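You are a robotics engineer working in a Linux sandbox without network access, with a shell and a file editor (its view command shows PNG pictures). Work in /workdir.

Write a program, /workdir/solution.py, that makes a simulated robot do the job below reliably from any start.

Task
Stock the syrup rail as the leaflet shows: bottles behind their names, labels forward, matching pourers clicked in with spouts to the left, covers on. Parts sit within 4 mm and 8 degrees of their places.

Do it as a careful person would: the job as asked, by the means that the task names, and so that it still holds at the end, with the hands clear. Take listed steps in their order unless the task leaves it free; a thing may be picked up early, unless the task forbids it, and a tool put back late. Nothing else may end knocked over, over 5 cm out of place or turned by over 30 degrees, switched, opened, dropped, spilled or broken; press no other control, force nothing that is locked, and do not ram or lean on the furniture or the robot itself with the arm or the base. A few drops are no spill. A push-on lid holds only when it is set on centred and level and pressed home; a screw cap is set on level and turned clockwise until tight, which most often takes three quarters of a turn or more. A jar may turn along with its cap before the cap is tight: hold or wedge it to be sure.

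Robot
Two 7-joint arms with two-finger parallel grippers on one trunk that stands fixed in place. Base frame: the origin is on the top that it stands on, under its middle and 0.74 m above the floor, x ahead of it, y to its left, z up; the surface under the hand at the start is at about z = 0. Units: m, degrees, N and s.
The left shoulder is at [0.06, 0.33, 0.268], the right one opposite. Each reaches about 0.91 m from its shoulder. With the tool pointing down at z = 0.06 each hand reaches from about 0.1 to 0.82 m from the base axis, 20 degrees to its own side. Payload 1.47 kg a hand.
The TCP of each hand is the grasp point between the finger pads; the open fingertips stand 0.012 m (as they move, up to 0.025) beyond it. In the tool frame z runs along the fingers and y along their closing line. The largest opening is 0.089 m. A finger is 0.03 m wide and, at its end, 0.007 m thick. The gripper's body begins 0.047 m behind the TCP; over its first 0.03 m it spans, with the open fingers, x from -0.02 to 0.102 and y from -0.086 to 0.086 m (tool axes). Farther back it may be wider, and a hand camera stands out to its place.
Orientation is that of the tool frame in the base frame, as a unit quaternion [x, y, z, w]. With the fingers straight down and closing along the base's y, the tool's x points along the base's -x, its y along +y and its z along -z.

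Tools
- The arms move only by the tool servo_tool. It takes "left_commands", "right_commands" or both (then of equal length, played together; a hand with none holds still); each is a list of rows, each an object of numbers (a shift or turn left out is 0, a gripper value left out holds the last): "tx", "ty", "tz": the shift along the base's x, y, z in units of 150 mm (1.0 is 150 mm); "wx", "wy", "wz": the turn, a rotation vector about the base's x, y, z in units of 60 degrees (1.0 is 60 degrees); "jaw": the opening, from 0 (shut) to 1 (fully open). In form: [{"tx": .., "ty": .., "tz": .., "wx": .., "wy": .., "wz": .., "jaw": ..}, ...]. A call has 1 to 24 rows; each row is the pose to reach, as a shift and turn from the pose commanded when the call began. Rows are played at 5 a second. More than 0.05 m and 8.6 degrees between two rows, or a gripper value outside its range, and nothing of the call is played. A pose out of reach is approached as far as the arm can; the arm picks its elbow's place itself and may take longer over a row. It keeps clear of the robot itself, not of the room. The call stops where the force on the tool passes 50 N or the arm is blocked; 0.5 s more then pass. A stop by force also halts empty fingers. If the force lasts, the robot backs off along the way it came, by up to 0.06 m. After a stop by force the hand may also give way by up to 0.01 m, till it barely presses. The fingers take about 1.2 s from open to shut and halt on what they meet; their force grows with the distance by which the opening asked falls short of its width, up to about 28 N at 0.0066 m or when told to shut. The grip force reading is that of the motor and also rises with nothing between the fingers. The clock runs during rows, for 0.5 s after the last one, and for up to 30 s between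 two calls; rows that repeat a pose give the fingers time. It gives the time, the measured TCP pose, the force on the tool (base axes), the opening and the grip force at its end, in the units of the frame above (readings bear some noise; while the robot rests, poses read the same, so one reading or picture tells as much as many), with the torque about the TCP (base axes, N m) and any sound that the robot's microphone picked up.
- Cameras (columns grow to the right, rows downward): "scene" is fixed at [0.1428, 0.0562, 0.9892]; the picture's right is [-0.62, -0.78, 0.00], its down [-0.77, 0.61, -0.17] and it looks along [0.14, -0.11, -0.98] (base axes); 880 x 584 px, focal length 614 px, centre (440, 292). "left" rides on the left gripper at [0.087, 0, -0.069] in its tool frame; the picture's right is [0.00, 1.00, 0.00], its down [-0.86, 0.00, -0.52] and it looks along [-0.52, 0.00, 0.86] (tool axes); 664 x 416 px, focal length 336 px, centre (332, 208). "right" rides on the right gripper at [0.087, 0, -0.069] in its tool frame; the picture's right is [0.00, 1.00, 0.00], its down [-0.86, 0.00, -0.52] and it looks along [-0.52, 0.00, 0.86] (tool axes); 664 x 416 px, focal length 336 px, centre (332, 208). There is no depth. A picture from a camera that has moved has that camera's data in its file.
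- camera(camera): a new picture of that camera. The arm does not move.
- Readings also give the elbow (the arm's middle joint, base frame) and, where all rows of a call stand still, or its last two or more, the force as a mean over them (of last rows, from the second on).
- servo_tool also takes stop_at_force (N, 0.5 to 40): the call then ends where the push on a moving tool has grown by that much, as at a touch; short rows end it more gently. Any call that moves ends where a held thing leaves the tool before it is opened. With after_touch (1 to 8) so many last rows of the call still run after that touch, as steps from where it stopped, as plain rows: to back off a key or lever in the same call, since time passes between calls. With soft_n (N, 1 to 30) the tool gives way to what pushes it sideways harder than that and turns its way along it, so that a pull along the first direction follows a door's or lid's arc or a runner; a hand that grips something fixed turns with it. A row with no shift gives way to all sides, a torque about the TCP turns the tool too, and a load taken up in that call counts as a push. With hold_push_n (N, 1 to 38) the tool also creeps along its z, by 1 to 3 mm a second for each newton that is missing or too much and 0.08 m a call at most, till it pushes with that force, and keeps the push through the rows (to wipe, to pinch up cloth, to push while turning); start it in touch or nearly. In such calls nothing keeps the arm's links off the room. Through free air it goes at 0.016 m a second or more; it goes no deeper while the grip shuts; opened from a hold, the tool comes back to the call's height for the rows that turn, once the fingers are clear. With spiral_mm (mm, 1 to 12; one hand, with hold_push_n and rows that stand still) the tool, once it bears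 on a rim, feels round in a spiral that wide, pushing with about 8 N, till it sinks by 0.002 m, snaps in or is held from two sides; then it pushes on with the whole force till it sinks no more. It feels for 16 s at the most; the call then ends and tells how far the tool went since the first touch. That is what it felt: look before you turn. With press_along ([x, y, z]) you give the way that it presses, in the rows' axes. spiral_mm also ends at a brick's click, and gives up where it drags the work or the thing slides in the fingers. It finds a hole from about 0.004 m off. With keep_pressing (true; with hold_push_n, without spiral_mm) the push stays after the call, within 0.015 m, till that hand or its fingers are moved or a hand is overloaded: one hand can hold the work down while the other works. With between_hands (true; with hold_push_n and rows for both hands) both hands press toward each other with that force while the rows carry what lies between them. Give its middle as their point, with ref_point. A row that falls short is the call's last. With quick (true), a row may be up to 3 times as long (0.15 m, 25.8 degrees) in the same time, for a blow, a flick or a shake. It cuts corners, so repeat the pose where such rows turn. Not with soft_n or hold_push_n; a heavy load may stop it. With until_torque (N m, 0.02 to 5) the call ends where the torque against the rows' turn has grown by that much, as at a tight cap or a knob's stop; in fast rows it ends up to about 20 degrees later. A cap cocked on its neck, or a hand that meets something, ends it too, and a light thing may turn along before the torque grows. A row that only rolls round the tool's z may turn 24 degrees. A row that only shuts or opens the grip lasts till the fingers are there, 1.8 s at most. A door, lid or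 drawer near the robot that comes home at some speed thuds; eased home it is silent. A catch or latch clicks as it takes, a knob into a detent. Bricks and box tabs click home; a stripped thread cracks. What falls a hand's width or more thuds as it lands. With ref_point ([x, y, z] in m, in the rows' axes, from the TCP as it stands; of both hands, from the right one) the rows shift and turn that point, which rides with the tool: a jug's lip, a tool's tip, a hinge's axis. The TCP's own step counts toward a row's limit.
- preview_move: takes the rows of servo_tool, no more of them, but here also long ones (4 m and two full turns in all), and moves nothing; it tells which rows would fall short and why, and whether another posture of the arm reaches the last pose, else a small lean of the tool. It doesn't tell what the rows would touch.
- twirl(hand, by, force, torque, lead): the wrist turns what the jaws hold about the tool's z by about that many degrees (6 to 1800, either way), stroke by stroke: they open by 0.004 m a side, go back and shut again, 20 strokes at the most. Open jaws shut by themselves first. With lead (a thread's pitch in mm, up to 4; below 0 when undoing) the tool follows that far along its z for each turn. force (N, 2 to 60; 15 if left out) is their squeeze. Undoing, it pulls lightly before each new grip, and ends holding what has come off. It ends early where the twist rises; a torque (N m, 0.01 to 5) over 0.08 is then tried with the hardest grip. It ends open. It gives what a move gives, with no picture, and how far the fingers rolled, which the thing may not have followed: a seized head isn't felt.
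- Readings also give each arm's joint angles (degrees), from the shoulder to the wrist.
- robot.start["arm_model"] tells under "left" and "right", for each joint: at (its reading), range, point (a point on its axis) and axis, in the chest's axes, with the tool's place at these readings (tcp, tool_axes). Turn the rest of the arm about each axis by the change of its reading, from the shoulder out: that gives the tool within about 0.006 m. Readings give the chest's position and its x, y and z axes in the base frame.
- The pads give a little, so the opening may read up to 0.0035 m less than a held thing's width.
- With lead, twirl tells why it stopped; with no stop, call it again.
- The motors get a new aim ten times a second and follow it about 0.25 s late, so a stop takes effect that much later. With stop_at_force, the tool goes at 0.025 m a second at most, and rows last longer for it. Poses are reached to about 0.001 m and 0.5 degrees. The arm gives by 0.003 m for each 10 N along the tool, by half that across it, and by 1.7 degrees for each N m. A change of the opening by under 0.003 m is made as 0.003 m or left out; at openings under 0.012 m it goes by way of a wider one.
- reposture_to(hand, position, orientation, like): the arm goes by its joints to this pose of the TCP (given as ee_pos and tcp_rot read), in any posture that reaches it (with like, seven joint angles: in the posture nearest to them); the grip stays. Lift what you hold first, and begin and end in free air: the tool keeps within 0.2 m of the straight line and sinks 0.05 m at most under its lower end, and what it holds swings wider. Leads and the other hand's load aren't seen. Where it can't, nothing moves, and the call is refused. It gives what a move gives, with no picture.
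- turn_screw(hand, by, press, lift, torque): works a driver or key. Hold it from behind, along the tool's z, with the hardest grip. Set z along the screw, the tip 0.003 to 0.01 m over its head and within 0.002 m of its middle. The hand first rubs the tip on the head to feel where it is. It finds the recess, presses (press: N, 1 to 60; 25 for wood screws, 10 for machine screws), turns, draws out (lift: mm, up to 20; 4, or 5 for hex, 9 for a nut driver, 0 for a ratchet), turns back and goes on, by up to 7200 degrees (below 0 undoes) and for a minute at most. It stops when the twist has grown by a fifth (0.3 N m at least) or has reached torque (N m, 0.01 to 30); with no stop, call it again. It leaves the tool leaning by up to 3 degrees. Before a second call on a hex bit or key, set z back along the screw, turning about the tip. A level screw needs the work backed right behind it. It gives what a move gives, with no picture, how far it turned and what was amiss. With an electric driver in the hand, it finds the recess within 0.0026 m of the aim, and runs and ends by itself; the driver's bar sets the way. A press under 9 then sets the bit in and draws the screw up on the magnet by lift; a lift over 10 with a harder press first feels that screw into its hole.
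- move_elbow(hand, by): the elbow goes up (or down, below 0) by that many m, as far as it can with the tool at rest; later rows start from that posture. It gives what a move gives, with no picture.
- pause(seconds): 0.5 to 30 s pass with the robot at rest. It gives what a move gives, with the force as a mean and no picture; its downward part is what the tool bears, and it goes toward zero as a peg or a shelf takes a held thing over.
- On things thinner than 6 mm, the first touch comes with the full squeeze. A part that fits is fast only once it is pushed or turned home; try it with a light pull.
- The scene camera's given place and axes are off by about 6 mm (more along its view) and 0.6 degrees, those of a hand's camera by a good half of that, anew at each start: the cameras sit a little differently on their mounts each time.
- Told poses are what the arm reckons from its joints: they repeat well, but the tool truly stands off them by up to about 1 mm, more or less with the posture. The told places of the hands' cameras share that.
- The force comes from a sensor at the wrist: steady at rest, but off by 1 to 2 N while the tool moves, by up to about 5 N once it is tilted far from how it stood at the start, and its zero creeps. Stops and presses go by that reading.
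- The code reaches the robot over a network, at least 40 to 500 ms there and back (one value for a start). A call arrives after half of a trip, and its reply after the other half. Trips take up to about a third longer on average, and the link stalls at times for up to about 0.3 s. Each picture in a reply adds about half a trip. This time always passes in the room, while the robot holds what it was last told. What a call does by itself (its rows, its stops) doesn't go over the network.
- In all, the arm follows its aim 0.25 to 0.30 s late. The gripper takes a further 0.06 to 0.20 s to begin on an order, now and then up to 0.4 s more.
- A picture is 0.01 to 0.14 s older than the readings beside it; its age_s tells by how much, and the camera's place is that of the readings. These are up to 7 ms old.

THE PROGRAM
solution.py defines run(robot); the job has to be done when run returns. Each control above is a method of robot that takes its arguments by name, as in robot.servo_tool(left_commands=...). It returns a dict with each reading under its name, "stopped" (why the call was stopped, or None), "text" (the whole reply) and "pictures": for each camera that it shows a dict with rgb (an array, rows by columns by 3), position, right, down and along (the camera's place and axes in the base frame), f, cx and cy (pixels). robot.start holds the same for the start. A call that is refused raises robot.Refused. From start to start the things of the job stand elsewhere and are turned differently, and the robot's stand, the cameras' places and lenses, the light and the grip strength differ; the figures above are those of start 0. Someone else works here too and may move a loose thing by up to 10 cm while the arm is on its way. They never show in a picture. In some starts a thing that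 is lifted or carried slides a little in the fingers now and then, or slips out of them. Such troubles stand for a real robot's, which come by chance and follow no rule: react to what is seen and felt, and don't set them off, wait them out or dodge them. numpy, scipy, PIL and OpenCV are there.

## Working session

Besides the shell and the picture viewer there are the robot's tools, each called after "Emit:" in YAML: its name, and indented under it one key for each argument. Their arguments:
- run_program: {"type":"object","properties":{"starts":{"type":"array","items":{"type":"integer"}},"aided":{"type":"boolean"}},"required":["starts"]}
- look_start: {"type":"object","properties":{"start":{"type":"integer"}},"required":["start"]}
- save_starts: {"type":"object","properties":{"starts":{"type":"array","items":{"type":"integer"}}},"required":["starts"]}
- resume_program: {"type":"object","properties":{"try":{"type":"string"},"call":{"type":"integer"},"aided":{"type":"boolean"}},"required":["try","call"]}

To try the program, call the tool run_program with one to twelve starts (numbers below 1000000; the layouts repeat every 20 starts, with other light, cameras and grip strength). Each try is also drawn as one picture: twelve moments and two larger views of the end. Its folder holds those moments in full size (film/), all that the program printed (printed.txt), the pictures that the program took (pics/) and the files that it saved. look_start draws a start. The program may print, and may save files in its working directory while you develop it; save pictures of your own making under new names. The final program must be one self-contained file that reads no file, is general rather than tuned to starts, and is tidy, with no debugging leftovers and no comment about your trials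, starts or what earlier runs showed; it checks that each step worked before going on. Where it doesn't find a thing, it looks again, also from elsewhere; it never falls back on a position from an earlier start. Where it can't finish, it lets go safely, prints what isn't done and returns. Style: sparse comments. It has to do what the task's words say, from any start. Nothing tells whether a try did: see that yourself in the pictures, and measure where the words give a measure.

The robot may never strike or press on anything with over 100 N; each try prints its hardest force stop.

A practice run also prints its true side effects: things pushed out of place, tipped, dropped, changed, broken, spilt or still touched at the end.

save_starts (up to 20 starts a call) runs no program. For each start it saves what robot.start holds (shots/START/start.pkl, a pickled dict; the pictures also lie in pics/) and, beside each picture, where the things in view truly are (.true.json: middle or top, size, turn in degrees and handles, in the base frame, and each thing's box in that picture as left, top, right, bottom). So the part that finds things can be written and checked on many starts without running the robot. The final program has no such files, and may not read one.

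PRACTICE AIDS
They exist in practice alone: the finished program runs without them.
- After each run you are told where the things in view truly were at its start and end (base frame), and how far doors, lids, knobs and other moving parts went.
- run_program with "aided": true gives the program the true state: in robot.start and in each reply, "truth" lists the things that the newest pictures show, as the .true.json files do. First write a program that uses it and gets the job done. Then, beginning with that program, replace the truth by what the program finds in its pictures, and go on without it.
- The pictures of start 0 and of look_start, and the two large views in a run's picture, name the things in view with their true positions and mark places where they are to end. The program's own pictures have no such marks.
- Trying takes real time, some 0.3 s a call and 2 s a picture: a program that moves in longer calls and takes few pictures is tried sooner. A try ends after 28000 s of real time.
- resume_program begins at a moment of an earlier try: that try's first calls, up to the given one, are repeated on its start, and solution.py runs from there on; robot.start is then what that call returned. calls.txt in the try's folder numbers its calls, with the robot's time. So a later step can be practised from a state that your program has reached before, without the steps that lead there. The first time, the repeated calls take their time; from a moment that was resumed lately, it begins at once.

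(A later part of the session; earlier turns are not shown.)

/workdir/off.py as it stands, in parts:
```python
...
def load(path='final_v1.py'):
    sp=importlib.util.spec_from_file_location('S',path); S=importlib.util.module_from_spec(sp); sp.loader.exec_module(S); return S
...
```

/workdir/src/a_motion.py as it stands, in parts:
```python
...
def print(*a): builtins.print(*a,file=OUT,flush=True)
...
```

```bash
cd /workdir && sed -n 331,650p src/j1.py
```

```text
    def observe(self, thing, heading, aside=0.0):
        """Take one more view of a thing from just above it, and correct its place."""
        shape, first = thing.shape, not thing.views
        self.travel(self.choose(thing.foot + (shape.bulk[-1][1] + 0.04) * UP, heading, aside=aside))
        thing.views.append(self.look())
        reach, depths = (0.01, (-0.012, -0.006, 0, 0.006)) if first else (0.003, (-0.003, 0, 0.003))
        foot, _ = locate(thing.views, shape, thing.foot, reach, depths)
        DEV.located('observe', thing, foot, likeness(thing.views[-1:], shape, foot), self)  #DEV
        if likeness(thing.views[-1:], shape, foot) < shape.least_fit - (0 if first else 0.14):
            self.doubted.append(thing.foot)
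            raise Setback(f'the {shape.name} is not where it was expected')
        thing.foot = foot

    def inspect(self, thing):
        """Two fresh views of a thing that stands in the rail."""
        thing.views = []
        for heading in sorted(self.rail.turn + np.array([-205, -125]), key=lambda h: abs(h - self.arm.pose[3])):
            self.observe(thing, heading, aside=0.02)

    def label(self, bottle):
        """The bearing of a bottle's label, looking from more sides till an end of it shows."""
        for side in (1, -1, 1):
            angle, ends = label_bearing(bottle.views, bottle.foot)
            if ends and len(bottle.views) > 1:
                break
            self.observe(bottle, angle + side * (-45 if wrap(angle - outward(bottle.foot)) > 0 else 45))
        return label_bearing(bottle.views, bottle.foot)[0]

    def label_error(self, bottle):
        return DEV.angle('label', bottle, wrap(self.rail.turn + 180 - self.label(bottle)))  #DEV
        return wrap(self.rail.turn + 180 - self.label(bottle))

    def bottle_error(self, pourer):
        """The label's error, as the views of the pourer on that bottle show it."""
        angle, ends = label_bearing(pourer.views, np.r_[pourer.foot[:2], BOTTLE.seat])
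        DEV.angle(f'label{ends}', self.placed['bottle', pourer.syrup], wrap(self.rail.turn + 180 - angle))  #DEV
        return wrap(self.rail.turn + 180 - angle) if ends else 0.0

    def spout_error(self, pourer):
        return DEV.angle('spout', pourer, wrap(self.rail.turn + 90 - spout_bearing(pourer.views, pourer.foot)))  #DEV
        return wrap(self.rail.turn + 90 - spout_bearing(pourer.views, pourer.foot))

    def approach(self, thing, wish, least_lean=0):
        above, leans = thing.shape.bulk[-1][1] + 0.03, LEANS[LEANS >= least_lean]
        return self.choose(thing.foot + above * UP, wish, thing, above - thing.shape.pinch, leans=leans)

    def grip(self, thing, wish, least_lean=0):
        arm, shape = self.arm, thing.shape
        self.travel(self.approach(thing, wish, least_lean))
        self.descend(thing.foot[2] + shape.pinch)
        foot, fit = locate([self.look()], shape, thing.foot, 0.005, free_height=False)
        DEV.located('around', thing, foot, fit, self)  #DEV
        if fit < 0.3 or apart(foot, thing.foot) > 0.004:
            raise Setback(f'the {shape.name} is not between the fingers')
        arm.jaws(0)
        if abs(arm.width - shape.width) > 0.004:
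            raise Setback(f'the fingers did not close on the {shape.name}')

    def check_grip(self):
        if abs(self.arm.width - self.held.shape.width) > 0.005:
            raise Setback(f'the {self.held.shape.name} slipped out of the fingers')

    def release(self, thing):
        self.arm.jaws(OPENING)
        self.held = None
        self.arm.move(raised(self.arm.pose, thing.foot[2] + thing.shape.bulk[-1][1] + 0.03), step=0.02)

    def lane(self, goal):
        """A low way for a held bottle, as its foot's height and the corners.

        Should it slip, its fall is short, but long enough to clear the fingers, which would drag it over.
        """
        posts, start = self.posts(), self.arm.position
        corners = [self.rail.at(back, left) for back in (-0.15, -0.12, -0.095, -0.078, -0.069, -0.04)
                   for left in np.arange(-0.28, 0.2, 0.02)]
        gate = goal - max((goal - self.rail.middle) @ self.rail.back + 0.076, 0) * self.rail.back
        for height, end in ((BOARD_TOP + 0.035, gate), (RAIL_TOP + 0.025, goal)):
            if start[2] < height + BOTTLE.pinch + 0.02:
                way = route(start, end, corners, BOTTLE.bulk[0][0], posts[posts[:, 3] > height - 0.008])
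                if way:
                    return height, way
        return 0.18, [goal[:2]]

    def low_stops(self, goal):
        """Stops that take a small thing just over the other loose ones to the free board in front of its place."""
        posts, start = self.posts(), raised(self.arm.pose, self.held.shape.bulk[-1][1] + 0.028 + self.held.shape.pinch)
        lefts = (np.array([start[:3], goal]) - self.rail.middle) @ self.rail.left
        least = min(clearance(start[None], posts) - 0.002, MARGIN)
        for back, twist in product((-0.12, -0.14, -0.16), (start[3] - outward(start), 0, -30, 30)):
            corners = [self.rail.at(back, left) for left in np.clip(lefts, -0.19, 0.19)]
            stops = [start] + [np.r_[corner[:2], start[2], outward(corner) + twist, start[4:]] for corner in corners]
            poses = np.vstack([np.linspace(a, b, 12) for a, b in zip(stops, stops[1:] + [raised(stops[-1])])])
            if clearance(poses, posts) > least and self.arm.reaches(stops):
                return stops
        return []

    def carry(self, pose):
        """Take what the hand holds to a pose: a bottle between the others, and all else over them."""
        arm, shape = self.arm, self.held.shape
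        if shape is not BOTTLE and arm.pose[2] < 0.15 < pose[2]:
            for stop in self.low_stops(pose[:3]):
                DEV.say('    low', stop)  #DEV
                arm.move(stop, step=0.025)
                self.check_grip()
        height, way = self.lane(pose[:3]) if shape is BOTTLE else (0.24, [pose[:2]])
        DEV.say('    route', np.array(way).ravel(), height)  #DEV
        height += shape.pinch
        over, twist = raised(pose, height), arm.pose[3] - outward(arm.pose)
        stops = [raised(arm.pose, height)]
        stops += [np.r_[corner, height, outward(corner) + twist, over[4:]] for corner in way]
        for stop in stops + [np.r_[way[-1], height, over[3:]], np.r_[way[-1], over[2:]], over, pose]:
            arm.move(stop, step=0.025)
            self.check_grip()

    def aim(self, syrup):
        """Line the held thing up over its place; gives the pads' height when it is home."""
        arm, shape, view = self.arm, self.held.shape, self.look()
        foot, fit = locate_held(view, shape, arm.position, arm.pose[3])
        DEV.located('held', self.held, foot, fit, self); DEV.inhand(self, foot)  #DEV
        if fit < 0.3:
            raise Setback(f'the {shape.name} is not straight in the fingers')
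        if shape is BOTTLE:
            empty = [self.slots[s] for s in SYRUPS if s != syrup and (shape.name, s) not in self.placed]
            rail = refit_rail([view], self.rail, empty, (3, 2))
            place, fit = rail.hole(self.slots[syrup]), rail.fit(view, empty)
        else:
            base = self.base(shape, syrup)
            place, fit = locate([view], base.shape, base.foot, 0.003, free_height=False)
        DEV.say('    target', (place - self.place(shape, syrup))[:2] * 1e3, round(fit, 2), 'shift', (place - foot)[:2] * 1e3)  #DEV
        if fit < 0.25:
            raise Setback(f'the place for the {shape.name} is not where it was expected')
        home = shape.seat + arm.position[2] - foot[2]
        arm.move(shifted(arm.pose, np.r_[(place - foot)[:2], 0]), step=0.005)
        return home

    def base(self, shape, syrup):
        return self.placed[BOTTLE.name if shape is POURER else POURER.name, syrup]

    def place(self, shape, syrup):
        spot = self.rail.hole(self.slots[syrup]) if shape is BOTTLE else self.base(shape, syrup).foot
        return np.r_[spot[:2], shape.seat]

    def set_down(self, syrup):
        """Lower the held thing into its place, feeling for the opening if it lands on the rim."""
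        arm, shape = self.arm, self.held.shape
        above = arm.pose[2]
        for feel in (False, False, True):
            home = self.aim(syrup)
            touched = arm.lower(home - 0.008, 5)
            DEV.say('    down', touched, round((arm.position[2] - home) * 1e3, 1), arm.push, arm.width)  #DEV
            self.check_grip()
            if feel and arm.position[2] > home + 0.006:
                arm.read(self.robot.servo_tool(left_commands=[{}] * 3, hold_push_n=8, spiral_mm=4,
                                               press_along=[0, 0, -1]), resync=True)
                arm.lower(home - 0.008, 3)
            if touched and arm.position[2] < home + 0.006:
                return
            arm.move(at_height(arm.pose, above), step=0.02)
        raise Setback(f'the {shape.name} did not go into its place')

    def transfer(self, thing, syrup):
        shape, place, self.target = thing.shape, self.place(thing.shape, syrup), thing
        self.observe(thing, self.arm.pose[3])
        if shape is BOTTLE:
            turn = self.label_error(thing)
        else:
            self.observe(thing, outward(thing.foot) + (40 if self.arm.pose[3] < outward(thing.foot) else -40))
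            turn = self.spout_error(thing) if shape is POURER else outward(place) - outward(thing.foot)
        above, depth = np.r_[place[:2], shape.entry + shape.pinch + 0.025], shape.entry + 0.025 - shape.seat
        under = thing if shape is BOTTLE else self.base(shape, syrup)
        # Share the turn between the two ends of the wrist's range, and lean as far as the place needs.
        self.grip(thing, outward(thing.foot) - wrap(turn - outward(place) + outward(thing.foot)) / 2,
                  self.choose(above, outward(place), under, depth)[4])
        self.held, self.origin = thing, self.arm.pose
        pose = self.choose(above, self.origin[3] + turn, under, depth, leans=self.origin[4:5])
        self.arm.move(shifted(self.arm.pose, 0.025 * UP), step=0.0125)
        self.carry(pose)
        self.set_down(syrup)
        thing.foot, self.target = place, None
        self.release(thing)

    def covered(self, place):
        """Whether a cover shows at a place; being clear, it may do so from one side only."""
        for heading in (-125, -60, -205):
            self.travel(self.choose(place + 0.095 * UP, self.rail.turn + heading, aside=0.02))
            fit = locate([self.look()], SEATED_COVER, place, 0.002, free_height=False)[1]
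            DEV.say('    covered', round(fit, 2))  #DEV
            if fit > 0.45:
                return True
        return False

    def arrived(self, shape, syrup):
        """Whether a thing is seen to sit in its place."""
        place = self.place(shape, syrup)
        thing = Thing(shape, syrup, place)
        if shape is COVER:
            seen = self.covered(place)
        else:
            try:
                self.inspect(thing)
                seen = np.linalg.norm(thing.foot - place) < 0.0045
            except Setback:
                seen = False
        if seen:
            self.remember(thing)
            self.placed[shape.name, syrup] = thing
        return seen

    def bring(self, shape, syrup):
        if self.origin is not None and self.arrived(shape, syrup):
            return
        self.transfer(self.find(shape, syrup), syrup)
        if not self.arrived(shape, syrup):
            raise Setback(f'the {shape.name} does not sit in its place')

    def turn(self, thing, error, tolerance):
        """Turn a thing where it stands till its error is within a tolerance."""
        if len(thing.views) < 2:
            self.inspect(thing)
        for _ in range(TRIES):
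            by = error(thing)
            if abs(by) <= tolerance:
                return
            thing.views = []
            self.grip(thing, outward(thing.foot) + np.clip(-60, -140 - min(by, 0), 140 - max(by, 0)))
            self.arm.move(shifted(self.arm.pose, np.zeros(3), by))
            self.release(thing)
            self.inspect(thing)
        raise Setback(f'the {thing.shape.name} did not turn to its bearing')

    def click(self, pourer):
        arm = self.arm
        self.turn(pourer, lambda thing: self.spout_error(thing) - self.bottle_error(thing), 3)
        pourer.views = []
        self.grip(pourer, self.rail.turn - 90)
        unloaded = arm.push
        clicked = arm.press(42)
        if not clicked:
            # A pourer that is fast lifts its bottle.
            arm.move(shifted(arm.pose, 0.006 * UP), step=0.003)
            clicked = unloaded - arm.weigh() > 2
            arm.lower(arm.pose[2] - 0.01, 5)
        self.release(pourer)
        if not clicked:
            raise Setback('the pourer did not click in')

    def stand_up(self):
        """Hold a pourer that hangs by its spout upright, low over a free part of the board."""
        arm, spot = self.arm, self.bench()
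        arm.move(raised(arm.pose, 0.29), step=0.02)
        for height in (0.29, 0.11):
            arm.move(np.r_[spot[:2], height, outward(spot), 0, 0], step=0.02)
        foot, fit = locate([self.look()], POURER, arm.position - POURER.pinch * UP, 0.012,
                           np.arange(-0.036, -0.008, 0.006), free_height=False)
        sway = -np.degrees(np.arctan2((foot - arm.position) @ unit(arm.pose[3] + 90), 0.025))
        DEV.located('hanging', self.held, foot, fit, self); DEV.say('    sway', sway)  #DEV
        if fit > 0.35:
            arm.move(np.r_[arm.pose[:5], sway])
        DEV.shot(self.held)  #DEV

    def recover(self):
        """Set down what the hand still holds, open it and rise."""
        arm, thing = self.arm, self.held
        for _ in range(2):
            with suppress(Setback):
                if thing and abs(arm.width - thing.shape.width) < 0.005:
                    self.carry(shifted(self.origin, 0.025 * UP))
                elif thing and thing.shape is POURER and arm.width > 0.002:
                    self.stand_up()
                break
        if thing:
            if arm.width > 0.002:
                arm.lower(BOARD_TOP + 0.02, 5)
            self.upset.add(thing.shape.name)
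        if self.target:
            self.last_seen = arm.position if thing else self.target.foot
            self.things = [other for other in self.things if other is not self.target]
        arm.jaws(OPENING)
        self.target = self.held = None
        with suppress(self.robot.Refused):
            arm.withdraw()

    def retry(self, step, *arguments):
        for _ in range(2 * TRIES):
            try:
                return step(*arguments)
            except (Setback, self.robot.Refused) as setback:
                reason = str(setback)
                DEV.say('SETBACK', reason, 'width', self.arm.width, self.arm.pose); held = self.held; DEV.shot(held)  #DEV
                self.recover()
                DEV.shot(held)  #DEV
        raise Setback(reason)

    def stock(self, shape, syrup):
        DEV.step(self, shape, syrup)  #DEV
        self.doubted, self.origin = [], None
        self.retry(self.bring, shape, syrup)
        thing = self.placed[shape.name, syrup]
        if shape is BOTTLE:
            self.retry(self.turn, thing, self.label_error, 3)
        elif shape is POURER:
            self.retry(self.click, thing)
            # Once clicked in, the pourer turns its bottle along.
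            self.retry(self.turn, thing, lambda thing: (self.spout_error(thing) + self.bottle_error(thing)) / 2, 2)


def run(robot):
    job = Job(robot)
    steps = [(shape, syrup) for shape in (BOTTLE, POURER, COVER) for syrup in SYRUPS]
    try:
        job.prepare()
        while steps:
            job.stock(*steps[0])
            steps.pop(0)
        job.travel(posed(np.array([0.36, 0.3, 0.33]), -60))
    except (Setback, robot.Refused) as setback:
        with suppress(Setback, robot.Refused):
            job.recover()
        print(f'Stopped because {setback}. Not done:', ', '.join(f'{syrup} {shape.name}' for shape, syrup in steps))
```

```bash
cd /workdir && ls runs | tail -8; ls runs/044_start318244 runs/043_start1015 | head -60; grep -n "cover violet" runs/044_start318244/log.txt; awk '/== cover violet/{f=1} f' runs/044_start318244/log.txt | cut -c1-230 | head -90
```

```text
043_start1017
043_start1018
043_start1019
043_start318244
043_start52340
043_start70001
043_start904562
044_start318244
runs/043_start1015:
calls.txt
film
film.png
pics
printed.txt
solution.py

runs/044_start318244:
calls.txt
film
film.png
log.pkl
log.txt
pics
printed.txt
solution.py
state_bottle_grenadine.pkl
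state_bottle_honey.pkl
state_bottle_mint.pkl
state_bottle_violet.pkl
state_cover_grenadine.pkl
state_cover_honey.pkl
state_cover_mint.pkl
state_cover_violet.pkl
state_pourer_grenadine.pkl
state_pourer_honey.pkl
state_pourer_mint.pkl
state_pourer_violet.pkl
307:== cover violet 830.4 call 652
== cover violet 830.4 call 652
  survey []
  survey []
  survey []
  survey []
  survey []
  survey []
  survey []
  survey []
SETBACK the cover was not found standing width 0.0456 [   0.26   -0.06    0.39 -170.      0.      0.  ]
      j7 [45.9, -19.3, 2.7, 107.5, 0.9, 91.7, -1.6]
  survey []
  fallen? [(0.67, array([0.226, 0.278])), (0.64, array([0.391, 0.144])), (0.55, array([0.514, 0.098])), (0.57, array([0.365, 0.145])), (0.58, array([0.325, 0.21 ])), (0.56, array([0.242, 0.132]))]
    lie #139 c691 fit 0.11 [0.241 0.286 0.038] az -177 tilt 91 true 0 err [-158.974  285.001 -148.472]
    lie #141 c697 fit 0.36 [0.394 0.139 0.028] az 2 tilt 91 true 0 err [  -6.111  138.466 -157.536]
    lie #143 c703 fit 0.27 [0.312 0.206 0.015] az 0 tilt 91 true 0 err [ -88.407  205.494 -171.082]
    lie #145 c709 fit 0.34 [0.367 0.139 0.028] az 2 tilt 91 true 0 err [ -33.128  138.318 -158.025]
    lie #147 c715 fit 0.38 [0.251 0.129 0.042] az -89 tilt 91 true 0 err [-149.401  127.998 -144.121]
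    lie #149 c721 fit 0.36 [0.53 0.08 0.03] az -91 tilt 91 true 0 err [ 129.931   79.532 -156.139]
  survey []
  fallen? [(0.55, array([0.271, 0.14 ])), (0.43, array([ 0.166, -0.119])), (0.41, array([ 0.172, -0.014])), (0.51, array([ 0.068, -0.027])), (0.44, array([ 0.163, -0.258])), (0.41, array([ 0.172, -0.014]))]
    lie #152 c733 fit 0.36 [0.256 0.14  0.025] az 179 tilt 91 true 0 err [-144.151  139.198 -161.243]
    views 0 [ 0.068 -0.027  0.023]
  survey []
  fallen? [(0.71, array([ 0.45 , -0.363])), (0.56, array([ 0.242, -0.403])), (0.53, array([ 0.169, -0.474])), (0.48, array([ 0.164, -0.25 ])), (0.46, array([ 0.147, -0.373])), (0.44, array([ 0.072, -0.43 ]))]
    views 1 [ 0.45  -0.363  0.023]
    lie #156 c749 fit 0.30 [ 0.227 -0.412  0.012] az 179 tilt 91 true 91 err [-224.949  -47.798  -16.819]
    views 0 [ 0.169 -0.474  0.023]
  survey []
  fallen? [(0.75, array([ 0.453, -0.36 ])), (0.43, array([ 0.516, -0.425])), (0.39, array([ 0.429, -0.488])), (0.39, array([ 0.46 , -0.488])), (0.41, array([ 0.484, -0.158])), (0.4, array([ 0.484, -0.053]))]
  survey []
  fallen? [(0.65, array([ 0.451, -0.364])), (0.46, array([0.221, 0.146])), (0.43, array([0.081, 0.114])), (0.47, array([ 0.161, -0.038])), (0.45, array([ 0.171, -0.249])), (0.4, array([0.16 , 0.137]))]
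  survey []
  fallen? [(0.53, array([0.517, 0.288])), (0.51, array([0.156, 0.286])), (0.47, array([0.116, 0.229])), (0.38, array([0.154, 0.127])), (0.4, array([0.263, 0.19 ])), (0.48, array([0.305, 0.138]))]
    lie #161 c768 fit 0.24 [0.523 0.279 0.038] az 1 tilt 91 true 0 err [ 122.526  278.376 -148.297]
    lie #163 c776 fit 0.16 [0.139 0.297 0.015] az -97 tilt 91 true 0 err [-261.44   296.35  -170.692]
  survey []
  fallen? [(0.53, array([0.172, 0.261])), (0.46, array([0.159, 0.142])), (0.47, array([0.243, 0.131])), (0.47, array([ 0.169, -0.034])), (0.38, array([ 0.169, -0.291])), (0.4, array([0.101, 0.003]))]
    lie #166 c787 fit 0.13 [0.162 0.271 0.019] az 172 tilt 91 true 0 err [-238.429  269.889 -166.99 ]
  survey []
  fallen? [(0.77, array([ 0.452, -0.36 ])), (0.43, array([0.475, 0.198])), (0.37, array([ 0.476, -0.483])), (0.37, array([ 0.431, -0.408])), (0.37, array([ 0.431, -0.408])), (0.39, array([0.432, 0.201]))]
SETBACK the cover was not found standing width 0.0456 [   0.26   -0.06    0.39 -170.      0.      0.  ]
  survey []
  fallen? [(0.66, array([0.212, 0.289])), (0.61, array([0.39 , 0.144])), (0.56, array([0.512, 0.093])), (0.58, array([0.326, 0.21 ])), (0.57, array([0.243, 0.128])), (0.56, array([0.366, 0.145]))]
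    lie #172 c804 fit 0.14 [0.202 0.303 0.041] az -7 tilt 91 true 0 err [-198.576  302.005 -144.904]
    lie #174 c810 fit 0.29 [0.379 0.136 0.036] az 89 tilt 81.76685494655129 true 0 err [ -21.491  135.38  -149.865]
    lie #176 c816 fit 0.30 [0.318 0.202 0.01 ] az -178 tilt 91 true 0 err [ -82.767  201.445 -176.295]
    lie #178 c822 fit 0.34 [0.247 0.132 0.035] az -91 tilt 91 true 0 err [-153.098  131.514 -151.275]
    lie #180 c828 fit 0.28 [0.378 0.133 0.037] az -93 tilt 91 true 0 err [ -22.655  132.201 -149.491]
    lie #182 c836 fit 0.26 [0.522 0.077 0.041] az -89 tilt 91 true 0 err [ 121.96    76.121 -145.295]
  survey []
  fallen? [(0.58, array([0.244, 0.141])), (0.54, array([0.27 , 0.141])), (0.44, array([ 0.162, -0.12 ])), (0.51, array([ 0.068, -0.028])), (0.39, array([0.181, 0.003])), (0.42, array([ 0.171, -0.163]))]
    lie #185 c848 fit 0.39 [0.266 0.126 0.031] az -1 tilt 91 true 0 err [-134.414  124.872 -155.129]
    views 0 [ 0.068 -0.028  0.023]
  survey []
  fallen? [(0.68, array([ 0.45 , -0.363])), (0.55, array([ 0.239, -0.403])), (0.54, array([ 0.164, -0.477])), (0.5, array([ 0.144, -0.375])), (0.46, array([ 0.163, -0.25 ])), (0.48, array([ 0.07 , -0.431]))]
    views 1 [ 0.45  -0.363  0.023]
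    lie #189 c864 fit 0.29 [ 0.224 -0.412  0.012] az 2 tilt 91 true 91 err [-227.745  -47.575  -16.791]
    views 0 [ 0.164 -0.477  0.023]
  survey []
  fallen? [(0.75, array([ 0.453, -0.36 ])), (0.45, array([ 0.517, -0.425])), (0.41, array([0.516, 0.089])), (0.39, array([ 0.431, -0.489])), (0.39, array([ 0.431, -0.489])), (0.4, array([ 0.403, -0.413]))]
  survey []
  fallen? [(0.67, array([ 0.451, -0.365])), (0.49, array([0.222, 0.144])), (0.43, array([0.085, 0.114])), (0.47, array([ 0.171, -0.249])), (0.46, array([ 0.166, -0.251])), (0.45, array([ 0.162, -0.038]))]
  survey []
  fallen? [(0.48, array([0.505, 0.261])), (0.52, array([0.157, 0.282])), (0.41, array([0.265, 0.186])), (0.5, array([0.307, 0.138])), (0.34, array([0.153, 0.127])), (0.46, array([0.116, 0.229]))]
      ! 877 servo_tool ['the left forearm leant on something, up to 35 N', 'hardest press of base, trunk or arm so far: 32 N', 'stops so far: 1', 'stopped in row 11 (left hand): the arm was blocked (forearm on something outside); 
SETBACK stopped in row 11 (left hand): the arm was blocked (forearm on something outside); the commanded pose is now the measured one width 0.0456 [   0.256    0.162    0.236 -112.422   17.306    1.45 ]
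      ! 879 servo_tool ['hardest press of base, trunk or arm so far: 32 N', 'stops so far: 1']
      ! 880 servo_tool ['hardest press of base, trunk or arm so far: 32 N', 'stops so far: 1']
      ! 881 reposture_to ['hardest press of base, trunk or arm so far: 32 N', 'stops so far: 1']
      j7 [46.3, -19.5, 2.5, 107.9, 0.7, 91.4, -1.2]
      ! 884 servo_tool ['hardest press of base, trunk or arm so far: 32 N', 'stops so far: 1']
  survey []
  fallen? [(0.67, array([0.231, 0.285])), (0.62, array([0.391, 0.144])), (0.58, array([0.328, 0.214])), (0.58, array([0.331, 0.225])), (0.57, array([0.493, 0.052])), (0.54, array([0.367, 0.147]))]
      ! 887 servo_tool ['hardest press of base, trunk or arm so far: 32 N', 'stops so far: 1']
      ! 890 servo_tool ['hardest press of base, trunk or arm so far: 32 N', 'stops so far: 1']
    lie #197 c891 fit 0.13 [0.244 0.284 0.042] az 176 tilt 91 true 0 err [-156.121  283.573 -144.226]
      ! 893 servo_tool ['hardest press of base, trunk or arm so far: 32 N', 'stops so far: 1']
      ! 896 servo_tool ['hardest press of base, trunk or arm so far: 32 N', 'stops so far: 1']
    lie #199 c897 fit 0.35 [0.387 0.141 0.024] az 178 tilt 91 true 0 err [ -13.79   139.886 -162.034]
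      ! 899 servo_tool ['hardest press of base, trunk or arm so far: 32 N', 'stops so far: 1']
      ! 902 servo_tool ['hardest press of base, trunk or arm so far: 32 N', 'stops so far: 1']
    lie #201 c903 fit 0.21 [0.353 0.205 0.03 ] az -179 tilt 91 true 0 err [ -46.994  203.875 -155.727]
      ! 905 servo_tool ['hardest press of base, trunk or arm so far: 32 N', 'stops so far: 1']
      ! 908 servo_tool ['hardest press of base, trunk or arm so far: 32 N', 'stops so far: 1']
      ! 909 servo_tool ['hardest press of base, trunk or arm so far: 32 N', 'stops so far: 1']
      ! 910 servo_tool ['hardest press of base, trunk or arm so far: 32 N', 'stops so far: 1']
    lie #203 c911 fit 0.23 [0.498 0.067 0.024] az -88 tilt 91 true 0 err [  97.066   66.008 -162.215]
      ! 913 servo_tool ['hardest press of base, trunk or arm so far: 32 N', 'stops so far: 1']
      ! 914 servo_tool ['hardest press of base, trunk or arm so far: 32 N', 'stops so far: 1']
```

```bash
cd /workdir && cat off.py sheet.py; head -c 2500 truth_all.txt
```

```text
import glob,json,numpy as np
from PIL import Image
import importlib.util
def load(path='final_v1.py'):
    sp=importlib.util.spec_from_file_location('S',path); S=importlib.util.module_from_spec(sp); sp.loader.exec_module(S); return S
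def pics(run,side='left'): return sorted(glob.glob(f'runs/{run}/pics/*_{side}.png'),key=lambda f:int(f.split('/')[-1].split('_')[0]))
def pic(f): return dict(json.load(open(f[:-3]+'json')),rgb=np.array(Image.open(f).convert('RGB')))
def calib(S,run):
    fs=pics(run); V=[S.View(pic(f),np.zeros(6)) for f in fs[1:5]]
    rail,fit=S.find_rail(V[0]); return S.calibrate(V,rail)
np.set_printoptions(suppress=True,precision=3,linewidth=200)
import glob,json
from PIL import Image, ImageDraw
def pics(run): return sorted(glob.glob(f'runs/{run}/pics/*_left.png'),key=lambda f:int(f.split('/')[-1].split('_')[0]))
def z(f): return json.load(open(f[:-3]+'json'))['position'][2]
items=[('1015',i,f) for i,f in enumerate(pics('043_start1015')) if 88<=i<=96]
items+=[('52340',i,f) for i,f in enumerate(pics('043_start52340')) if i>=91 and (z(f)>.325 or z(f)<.15)]
items+=[('318244',i,f) for i,f in enumerate(pics('043_start318244')) if i>=86 and (z(f)>.325 or z(f)<.15)]
W,H,C=232,145,8
im=Image.new('RGB',(W*C,H*((len(items)+C-1)//C)))
for k,(r,i,f) in enumerate(items):
    t=Image.open(f).convert('RGB').resize((W,H)); ImageDraw.Draw(t).text((3,3),f'{r} {i}',fill=(255,255,0)); im.paste(t,(W*(k%C),H*(k//C)))
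im.save('v/s.png'); print(len(items))
--- 0 [0.4542, 0.0892, 0.2774] [0.3986, -0.2352, 0.3611] [0.0, 0.0001, 0.2681] [0.1428 0.0562 0.9892] 614.3 336.1 336.1
   black prep board [0.355, -0.055, 0.006] [0.58, 0.32, 0.012] -90.0 0 [0.0, 0.012]
   dust cover [0.31, -0.315, 0.039] [0.035, 0.035, 0.054] -90.0 0 [0.012, 0.066]
   dust cover [0.322, -0.251, 0.039] [0.035, 0.035, 0.054] -90.0 0 [0.012, 0.066]
   dust cover [0.369, -0.332, 0.039] [0.035, 0.035, 0.054] -142.0 0 [0.012, 0.066]
   dust cover [0.392, -0.251, 0.039] [0.035, 0.035, 0.054] -90.0 0 [0.012, 0.066]
   green pourer [0.432, 0.18, 0.051] [0.035, 0.035, 0.07] -150.0 0 [0.016, 0.086]
   pourer block [0.345, 0.18, 0.023] [0.044, 0.23, 0.022] -90.0 0 [0.012, 0.034]
   purple pourer [0.258, 0.18, 0.051] [0.035, 0.035, 0.07] 40.0 0 [0.016, 0.086]
   red pourer [0.316, 0.18, 0.051] [0.035, 0.035, 0.07] 110.0 0 [0.016, 0.086]
   small grenadine bottle [0.261, -0.18, 0.08] [0.05, 0.05, 0.136] -115.0 0 [0.012, 0.148]
   small honey bottle [0.253, -0.097, 0.08] [0.05, 0.05, 0.136] -50.0 0 [0.012, 0.148]
   small mint bottle [0.261, 0.07, 0.08] [0.05, 0.05, 0.136] -75.0 0 [0.012, 0.148]
   small violet bottle [0.251, -0.013, 0.08] [0.05, 0.05, 0.136] -140.0 0 [0.012, 0.148]
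   syrup leaflet [0.625, -0.055, 0.133] [0.42, 0.193, 0.265] -90.0 0 [0.0, 0.265]
   syrup rail [0.4, -0.055, 0.037] [0.292, 0.068, 0.05] -90.0 0 [0.012, 0.062]
   yellow pourer [0.374, 0.18, 0.051] [0.035, 0.035, 0.07] -20.0 0 [0.016, 0.086]
--- 1 [0.3782, 0.1007, 0.3548] [0.3771, -0.2676, 0.3482] [-0.0001, -0.0001, 0.2679] [0.0895 0.6051 0.5955] 757.8 336.1 336.1
   black prep board [0.355, -0.055, 0.006] [0.58, 0.32, 0.012] -90.0 0 [0.0, 0.012]
   dust cover [0.303, -0.321, 0.039] [0.035, 0.035, 0.054] -123.0 0 [0.012, 0.066]
   dust cover [0.322, -0.251, 0.039] [0.035, 0.035, 0.054] -90.0 0 [0.012, 0.066]
   dust cover [0.38, -0.315, 0.039] [0.035, 0.035, 0.054] -90.0 0 [0.012, 0.066]
   dust cover [0.392, -0.251, 0.039] [0.035, 0.035, 0.054] -90.0 0 [0.012, 0.066]
   green pourer [0.432, 0.18, 0.051] [0.035, 0.035, 0.07] -150.0 0 [0.016, 0.086]
   pourer block [0.345, 0.18, 0.023] [0.044, 0.23, 0.022] -90.0 0 [0.012, 0.034]
   purple pourer [0.258, 0.18, 0.051] [0.035, 0.035, 0.07] 40.0 0 [0.016, 0.086]
   red pourer [0.316, 0.18, 0.051] [0.035, 0.035, 0.07] 110.0 0 [0.016, 0.086]
   small grenadine bottle [0.261, -0.18, 0.08] [0.05, 0.05, 0.136] -115.0 0 [0.012, 0.148]
   small honey bottle [0.253, -0.097, 0.08] [0.05, 0.05, 0.136] -50.0 0 [0.012, 0.148]
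   small mint
```

```bash
cd /workdir && sed -n '872,882p' runs/044_start318244/calls.txt | cut -c1-700; grep -n "leant" runs/044_start318244/log.txt | cut -c1-600; python3 - <<'E'
import pickle,numpy as np
np.set_printoptions(suppress=True,precision=3,linewidth=200)
L=pickle.load(open('runs/044_start318244/log.pkl','rb'))['log']
for i in range(190,198): print(i+1,L[i]['side'],L[i]['pose'])
print({t['name']:(t['centre'],t['size'] if 'size' in t else None) for e in L for t in e['truth']})
E
grep -l "leant" runs/*/log.txt runs/*/printed.txt 2>/dev/null
```

```text
872 1193.8 s camera
873 1197.1 s preview_move
874 1200.5 s servo_tool
875 1200.6 s camera
876 1204.0 s preview_move
877 1207.4 s servo_tool
878 1207.4 s camera
879 1208.3 s servo_tool
880 1210.1 s servo_tool
881 1213.6 s reposture_to
882 1213.7 s camera
372:      ! 877 servo_tool ['the left forearm leant on something, up to 35 N', 'hardest press of base, trunk or arm so far: 32 N', 'stops so far: 1', 'stopped in row 11 (left hand): the arm was blocked (forearm on something outside); the commanded pose is now the measured one']
507:      ! 1068 servo_tool ['the left forearm leant on something, up to 34 N', 'hardest press of base, trunk or arm so far: 32 N', 'stops so far: 2', 'stopped in row 12 (left hand): the arm was blocked (forearm on something outside); the commanded pose is now the measured one']
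191 left [ 0.38 -0.06  0.39  0.    0.    0.  ]
192 left [  0.34  -0.1    0.37 -90.     0.     0.  ]
193 scene [   0.256    0.162    0.236 -112.422   17.306    1.45 ]
194 scene [  0.3     0.05    0.39  -49.799   0.208   0.096]
195 left [   0.331   -0.22     0.31  -107.075    0.       0.   ]
196 left [   0.231    0.285    0.108 -114.685    0.       0.   ]
197 left [  0.231   0.285   0.108 -39.685   0.      0.   ]
198 left [  0.391   0.144   0.108 -29.321   0.      0.   ]
{'small honey bottle': ([0.4, -0.001, 0.088], [0.05, 0.05, 0.136]), 'dust cover': ([0.451, -0.366, 0.029], [0.035, 0.035, 0.054]), 'small grenadine bottle': ([0.4, -0.071, 0.088], [0.05, 0.05, 0.136]), 'small mint bottle': ([0.401, -0.141, 0.088], [0.05, 0.05, 0.136]), 'small violet bottle': ([0.401, -0.211, 0.088], [0.05, 0.05, 0.136]), 'yellow pourer': ([0.4, -0.001, 0.173], [0.035, 0.035, 0.07]), 'red pourer': ([0.4, -0.071, 0.173], [0.035, 0.035, 0.07]), 'green pourer': ([0.401, -0.141, 0.173], [0.035, 0.035, 0.07]), 'purple pourer': ([0.401, -0.211, 0.173], [0.035, 0.035, 0.07]), 'syrup rail': ([0.4, -0.105, 0.037], [0.292, 0.068, 0.05]), 'black prep board': ([0.355, -0.105, 0.006], [0.58, 0.32, 0.012]), 'syrup leaflet': ([0.625, -0.105, 0.133], [0.42, 0.193, 0.265]), 'pourer block': ([0.345, 0.13, 0.023], [0.044, 0.23, 0.022]), 'green t-shirt': ([0.908, 0.007, 0.044], None)}
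runs/011_start20/log.txt
runs/044_start318244/log.txt
runs/008_start3/printed.txt
runs/008_start8/printed.txt
```

View /workdir/runs/044_start318244/film.png

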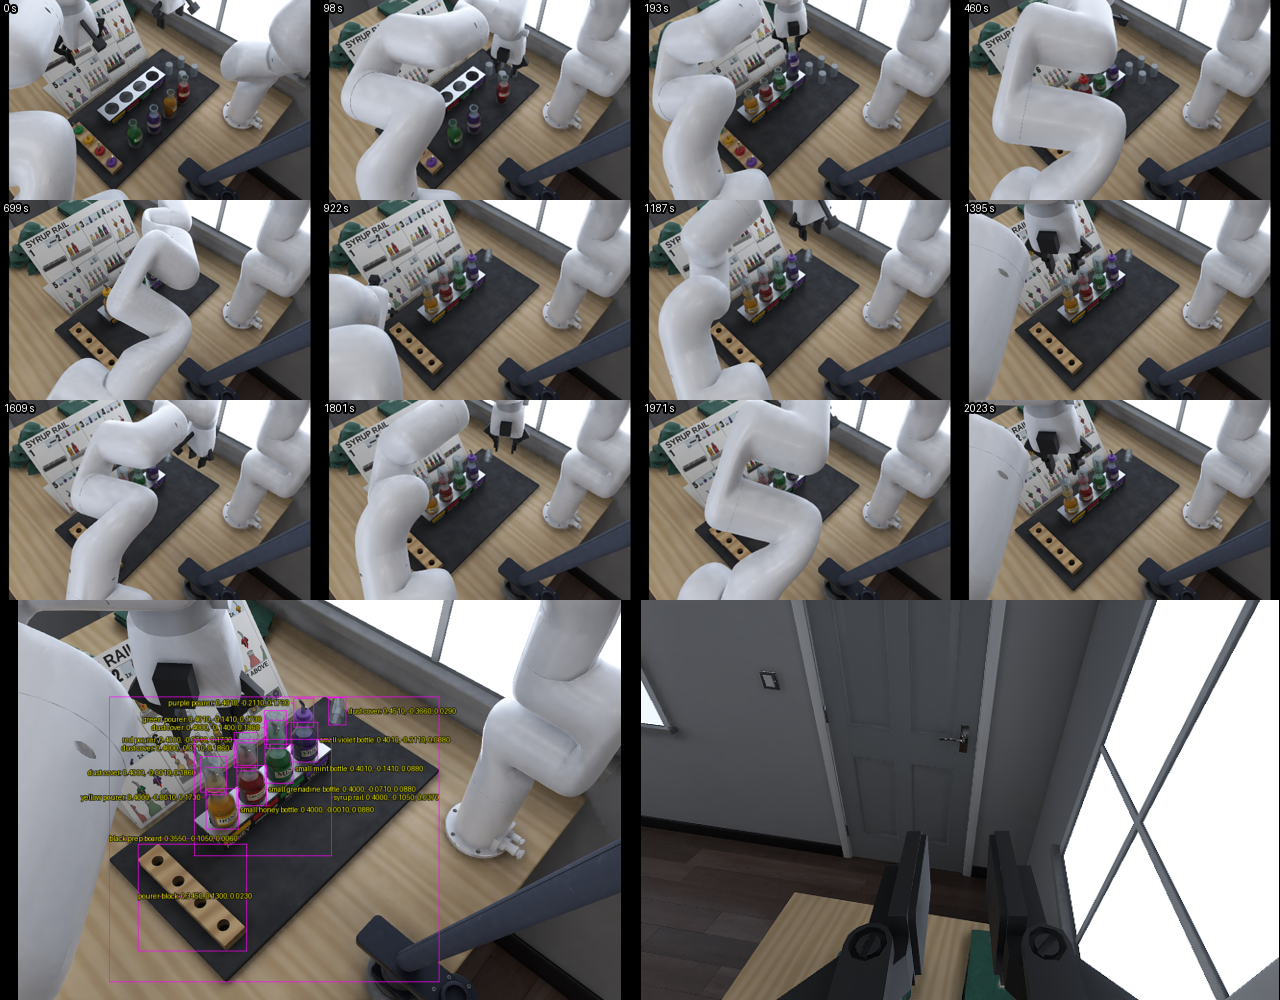

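```bash
cd /workdir && cp -r src src_bak5 && cat > solution.py <<'E'
def run(robot):
    r = robot.pause(seconds=0.5)
    for k in ('left_ee_pos','left_elbow','left_joint angles'): print(k, r[k])
    robot.camera(camera='scene')
    print(robot.start['text'] if 'text' in robot.start else '')
E
```

```text
(no output)
```

Emit:
resume_program:
  try: "044_start318244"
  call: 877
  aided: true

```text
start 318244: the program ran to its end; ended at 1208 s after 2 calls; force stops 0; side effects: none; picture: runs/045_start318244/film.png
truly, at the start (base frame, m): small honey bottle middle [0.253, -0.147, 0.08], turned -50.0 degrees; dust cover middle [0.31, -0.365, 0.039], turned -90.0 degrees; small grenadine bottle middle [0.261, -0.23, 0.08], turned -115.0 degrees; dust cover middle [0.322, -0.301, 0.039], turned -90.0 degrees; small mint bottle middle [0.261, 0.02, 0.08], turned -75.0 degrees; dust cover middle [0.38, -0.365, 0.039], turned -90.0 degrees; small violet bottle middle [0.251, -0.063, 0.08], turned -140.0 degrees; dust cover middle [0.392, -0.301, 0.039], turned -90.0 degrees; yellow pourer middle [0.374, 0.13, 0.051], turned -20.0 degrees; red pourer middle [0.316, 0.13, 0.051], turned 110.0 degrees; green pourer middle [0.432, 0.13, 0.051], turned -150.0 degrees; purple pourer middle [0.258, 0.13, 0.051], turned 40.0 degrees; syrup leaflet middle [0.625, -0.105, 0.133], turned -90.0 degrees; syrup rail middle [0.4, -0.105, 0.037], turned -90.0 degrees; pourer block middle [0.345, 0.13, 0.023], turned -90.0 degrees; black prep board middle [0.355, -0.105, 0.006], turned -90.0 degrees
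truly, at the end (base frame, m): small honey bottle middle [0.4, -0.001, 0.088], turned -91.0 degrees; dust cover middle [0.4, -0.14, 0.186], turned -73.0 degrees; small grenadine bottle middle [0.4, -0.071, 0.088], turned -92.0 degrees; dust cover middle [0.4, -0.071, 0.186], turned -72.0 degrees; small mint bottle middle [0.401, -0.141, 0.088], turned -91.0 degrees; dust cover middle [0.4, -0.001, 0.186], turned -69.0 degrees; small violet bottle middle [0.401, -0.211, 0.088], turned -90.0 degrees; dust cover middle [0.451, -0.366, 0.029], turned -144.0 degrees; yellow pourer middle [0.4, -0.001, 0.173], turned -87.0 degrees; red pourer middle [0.4, -0.071, 0.173], turned -89.0 degrees; green pourer middle [0.401, -0.141, 0.173], turned -88.0 degrees; purple pourer middle [0.401, -0.211, 0.173], turned -86.0 degrees; pourer block middle [0.345, 0.13, 0.023], turned -90.0 degrees; syrup rail middle [0.4, -0.105, 0.037], turned -90.0 degrees; black prep board middle [0.355, -0.105, 0.006], turned -90.0 degrees
left_ee_pos [0.2572, 0.166, 0.2473]
left_elbow [0.1679, 0.6048, 0.3039]
left_joint angles [-76.0, 90.0, 132.8, 151.2, -43.4, 93.3, -28.7]
time: 1207.4
left_ee_pos: [0.2573, 0.166, 0.2472]
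left_tcp_rot: [-0.552, 0.82, -0.094, -0.118]
left_force: [0.6, 0.9, 0.5]
left_wrist_torque: [-0.12, 0.08, -0.01]
left_grip_width: 0.0456
left_grasp_force: 0.0
left_joint angles: [-76.0, 90.0, 132.9, 151.2, -43.4, 93.3, -28.7]
left_elbow: [0.1679, 0.6048, 0.3039]
right_ee_pos: [0.5688, -0.2133, 0.8909]
right_tcp_rot: [0.736, 0.074, 0.673, -0.022]
right_force: [0.6, 0.7, 0.2]
right_wrist_torque: [-0.01, 0.0, -0.09]
right_grip_width: 0.0224
right_grasp_force: 0.1
right_joint angles: [90.5, 2.8, -80.0, 49.7, -3.6, 45.3, 1.7]
right_elbow: [0.112, -0.306, 0.56]
left joints allow a turn about the tool's z of: [160.0, -260.0]
the left forearm leant on something, up to 35 N
chest position: [-0.0, -0.0002, 0.268]
chest axes: [[1.0, 0.0, 0.0], [0.0, 1.0, 0.0], [0.0, 0.0, 1.0]]
hardest press of base, trunk or arm so far: 32 N
stops so far: 1
stopped in row 11 (left hand): the arm was blocked (forearm on something outside); the commanded pose is now the measured one
```

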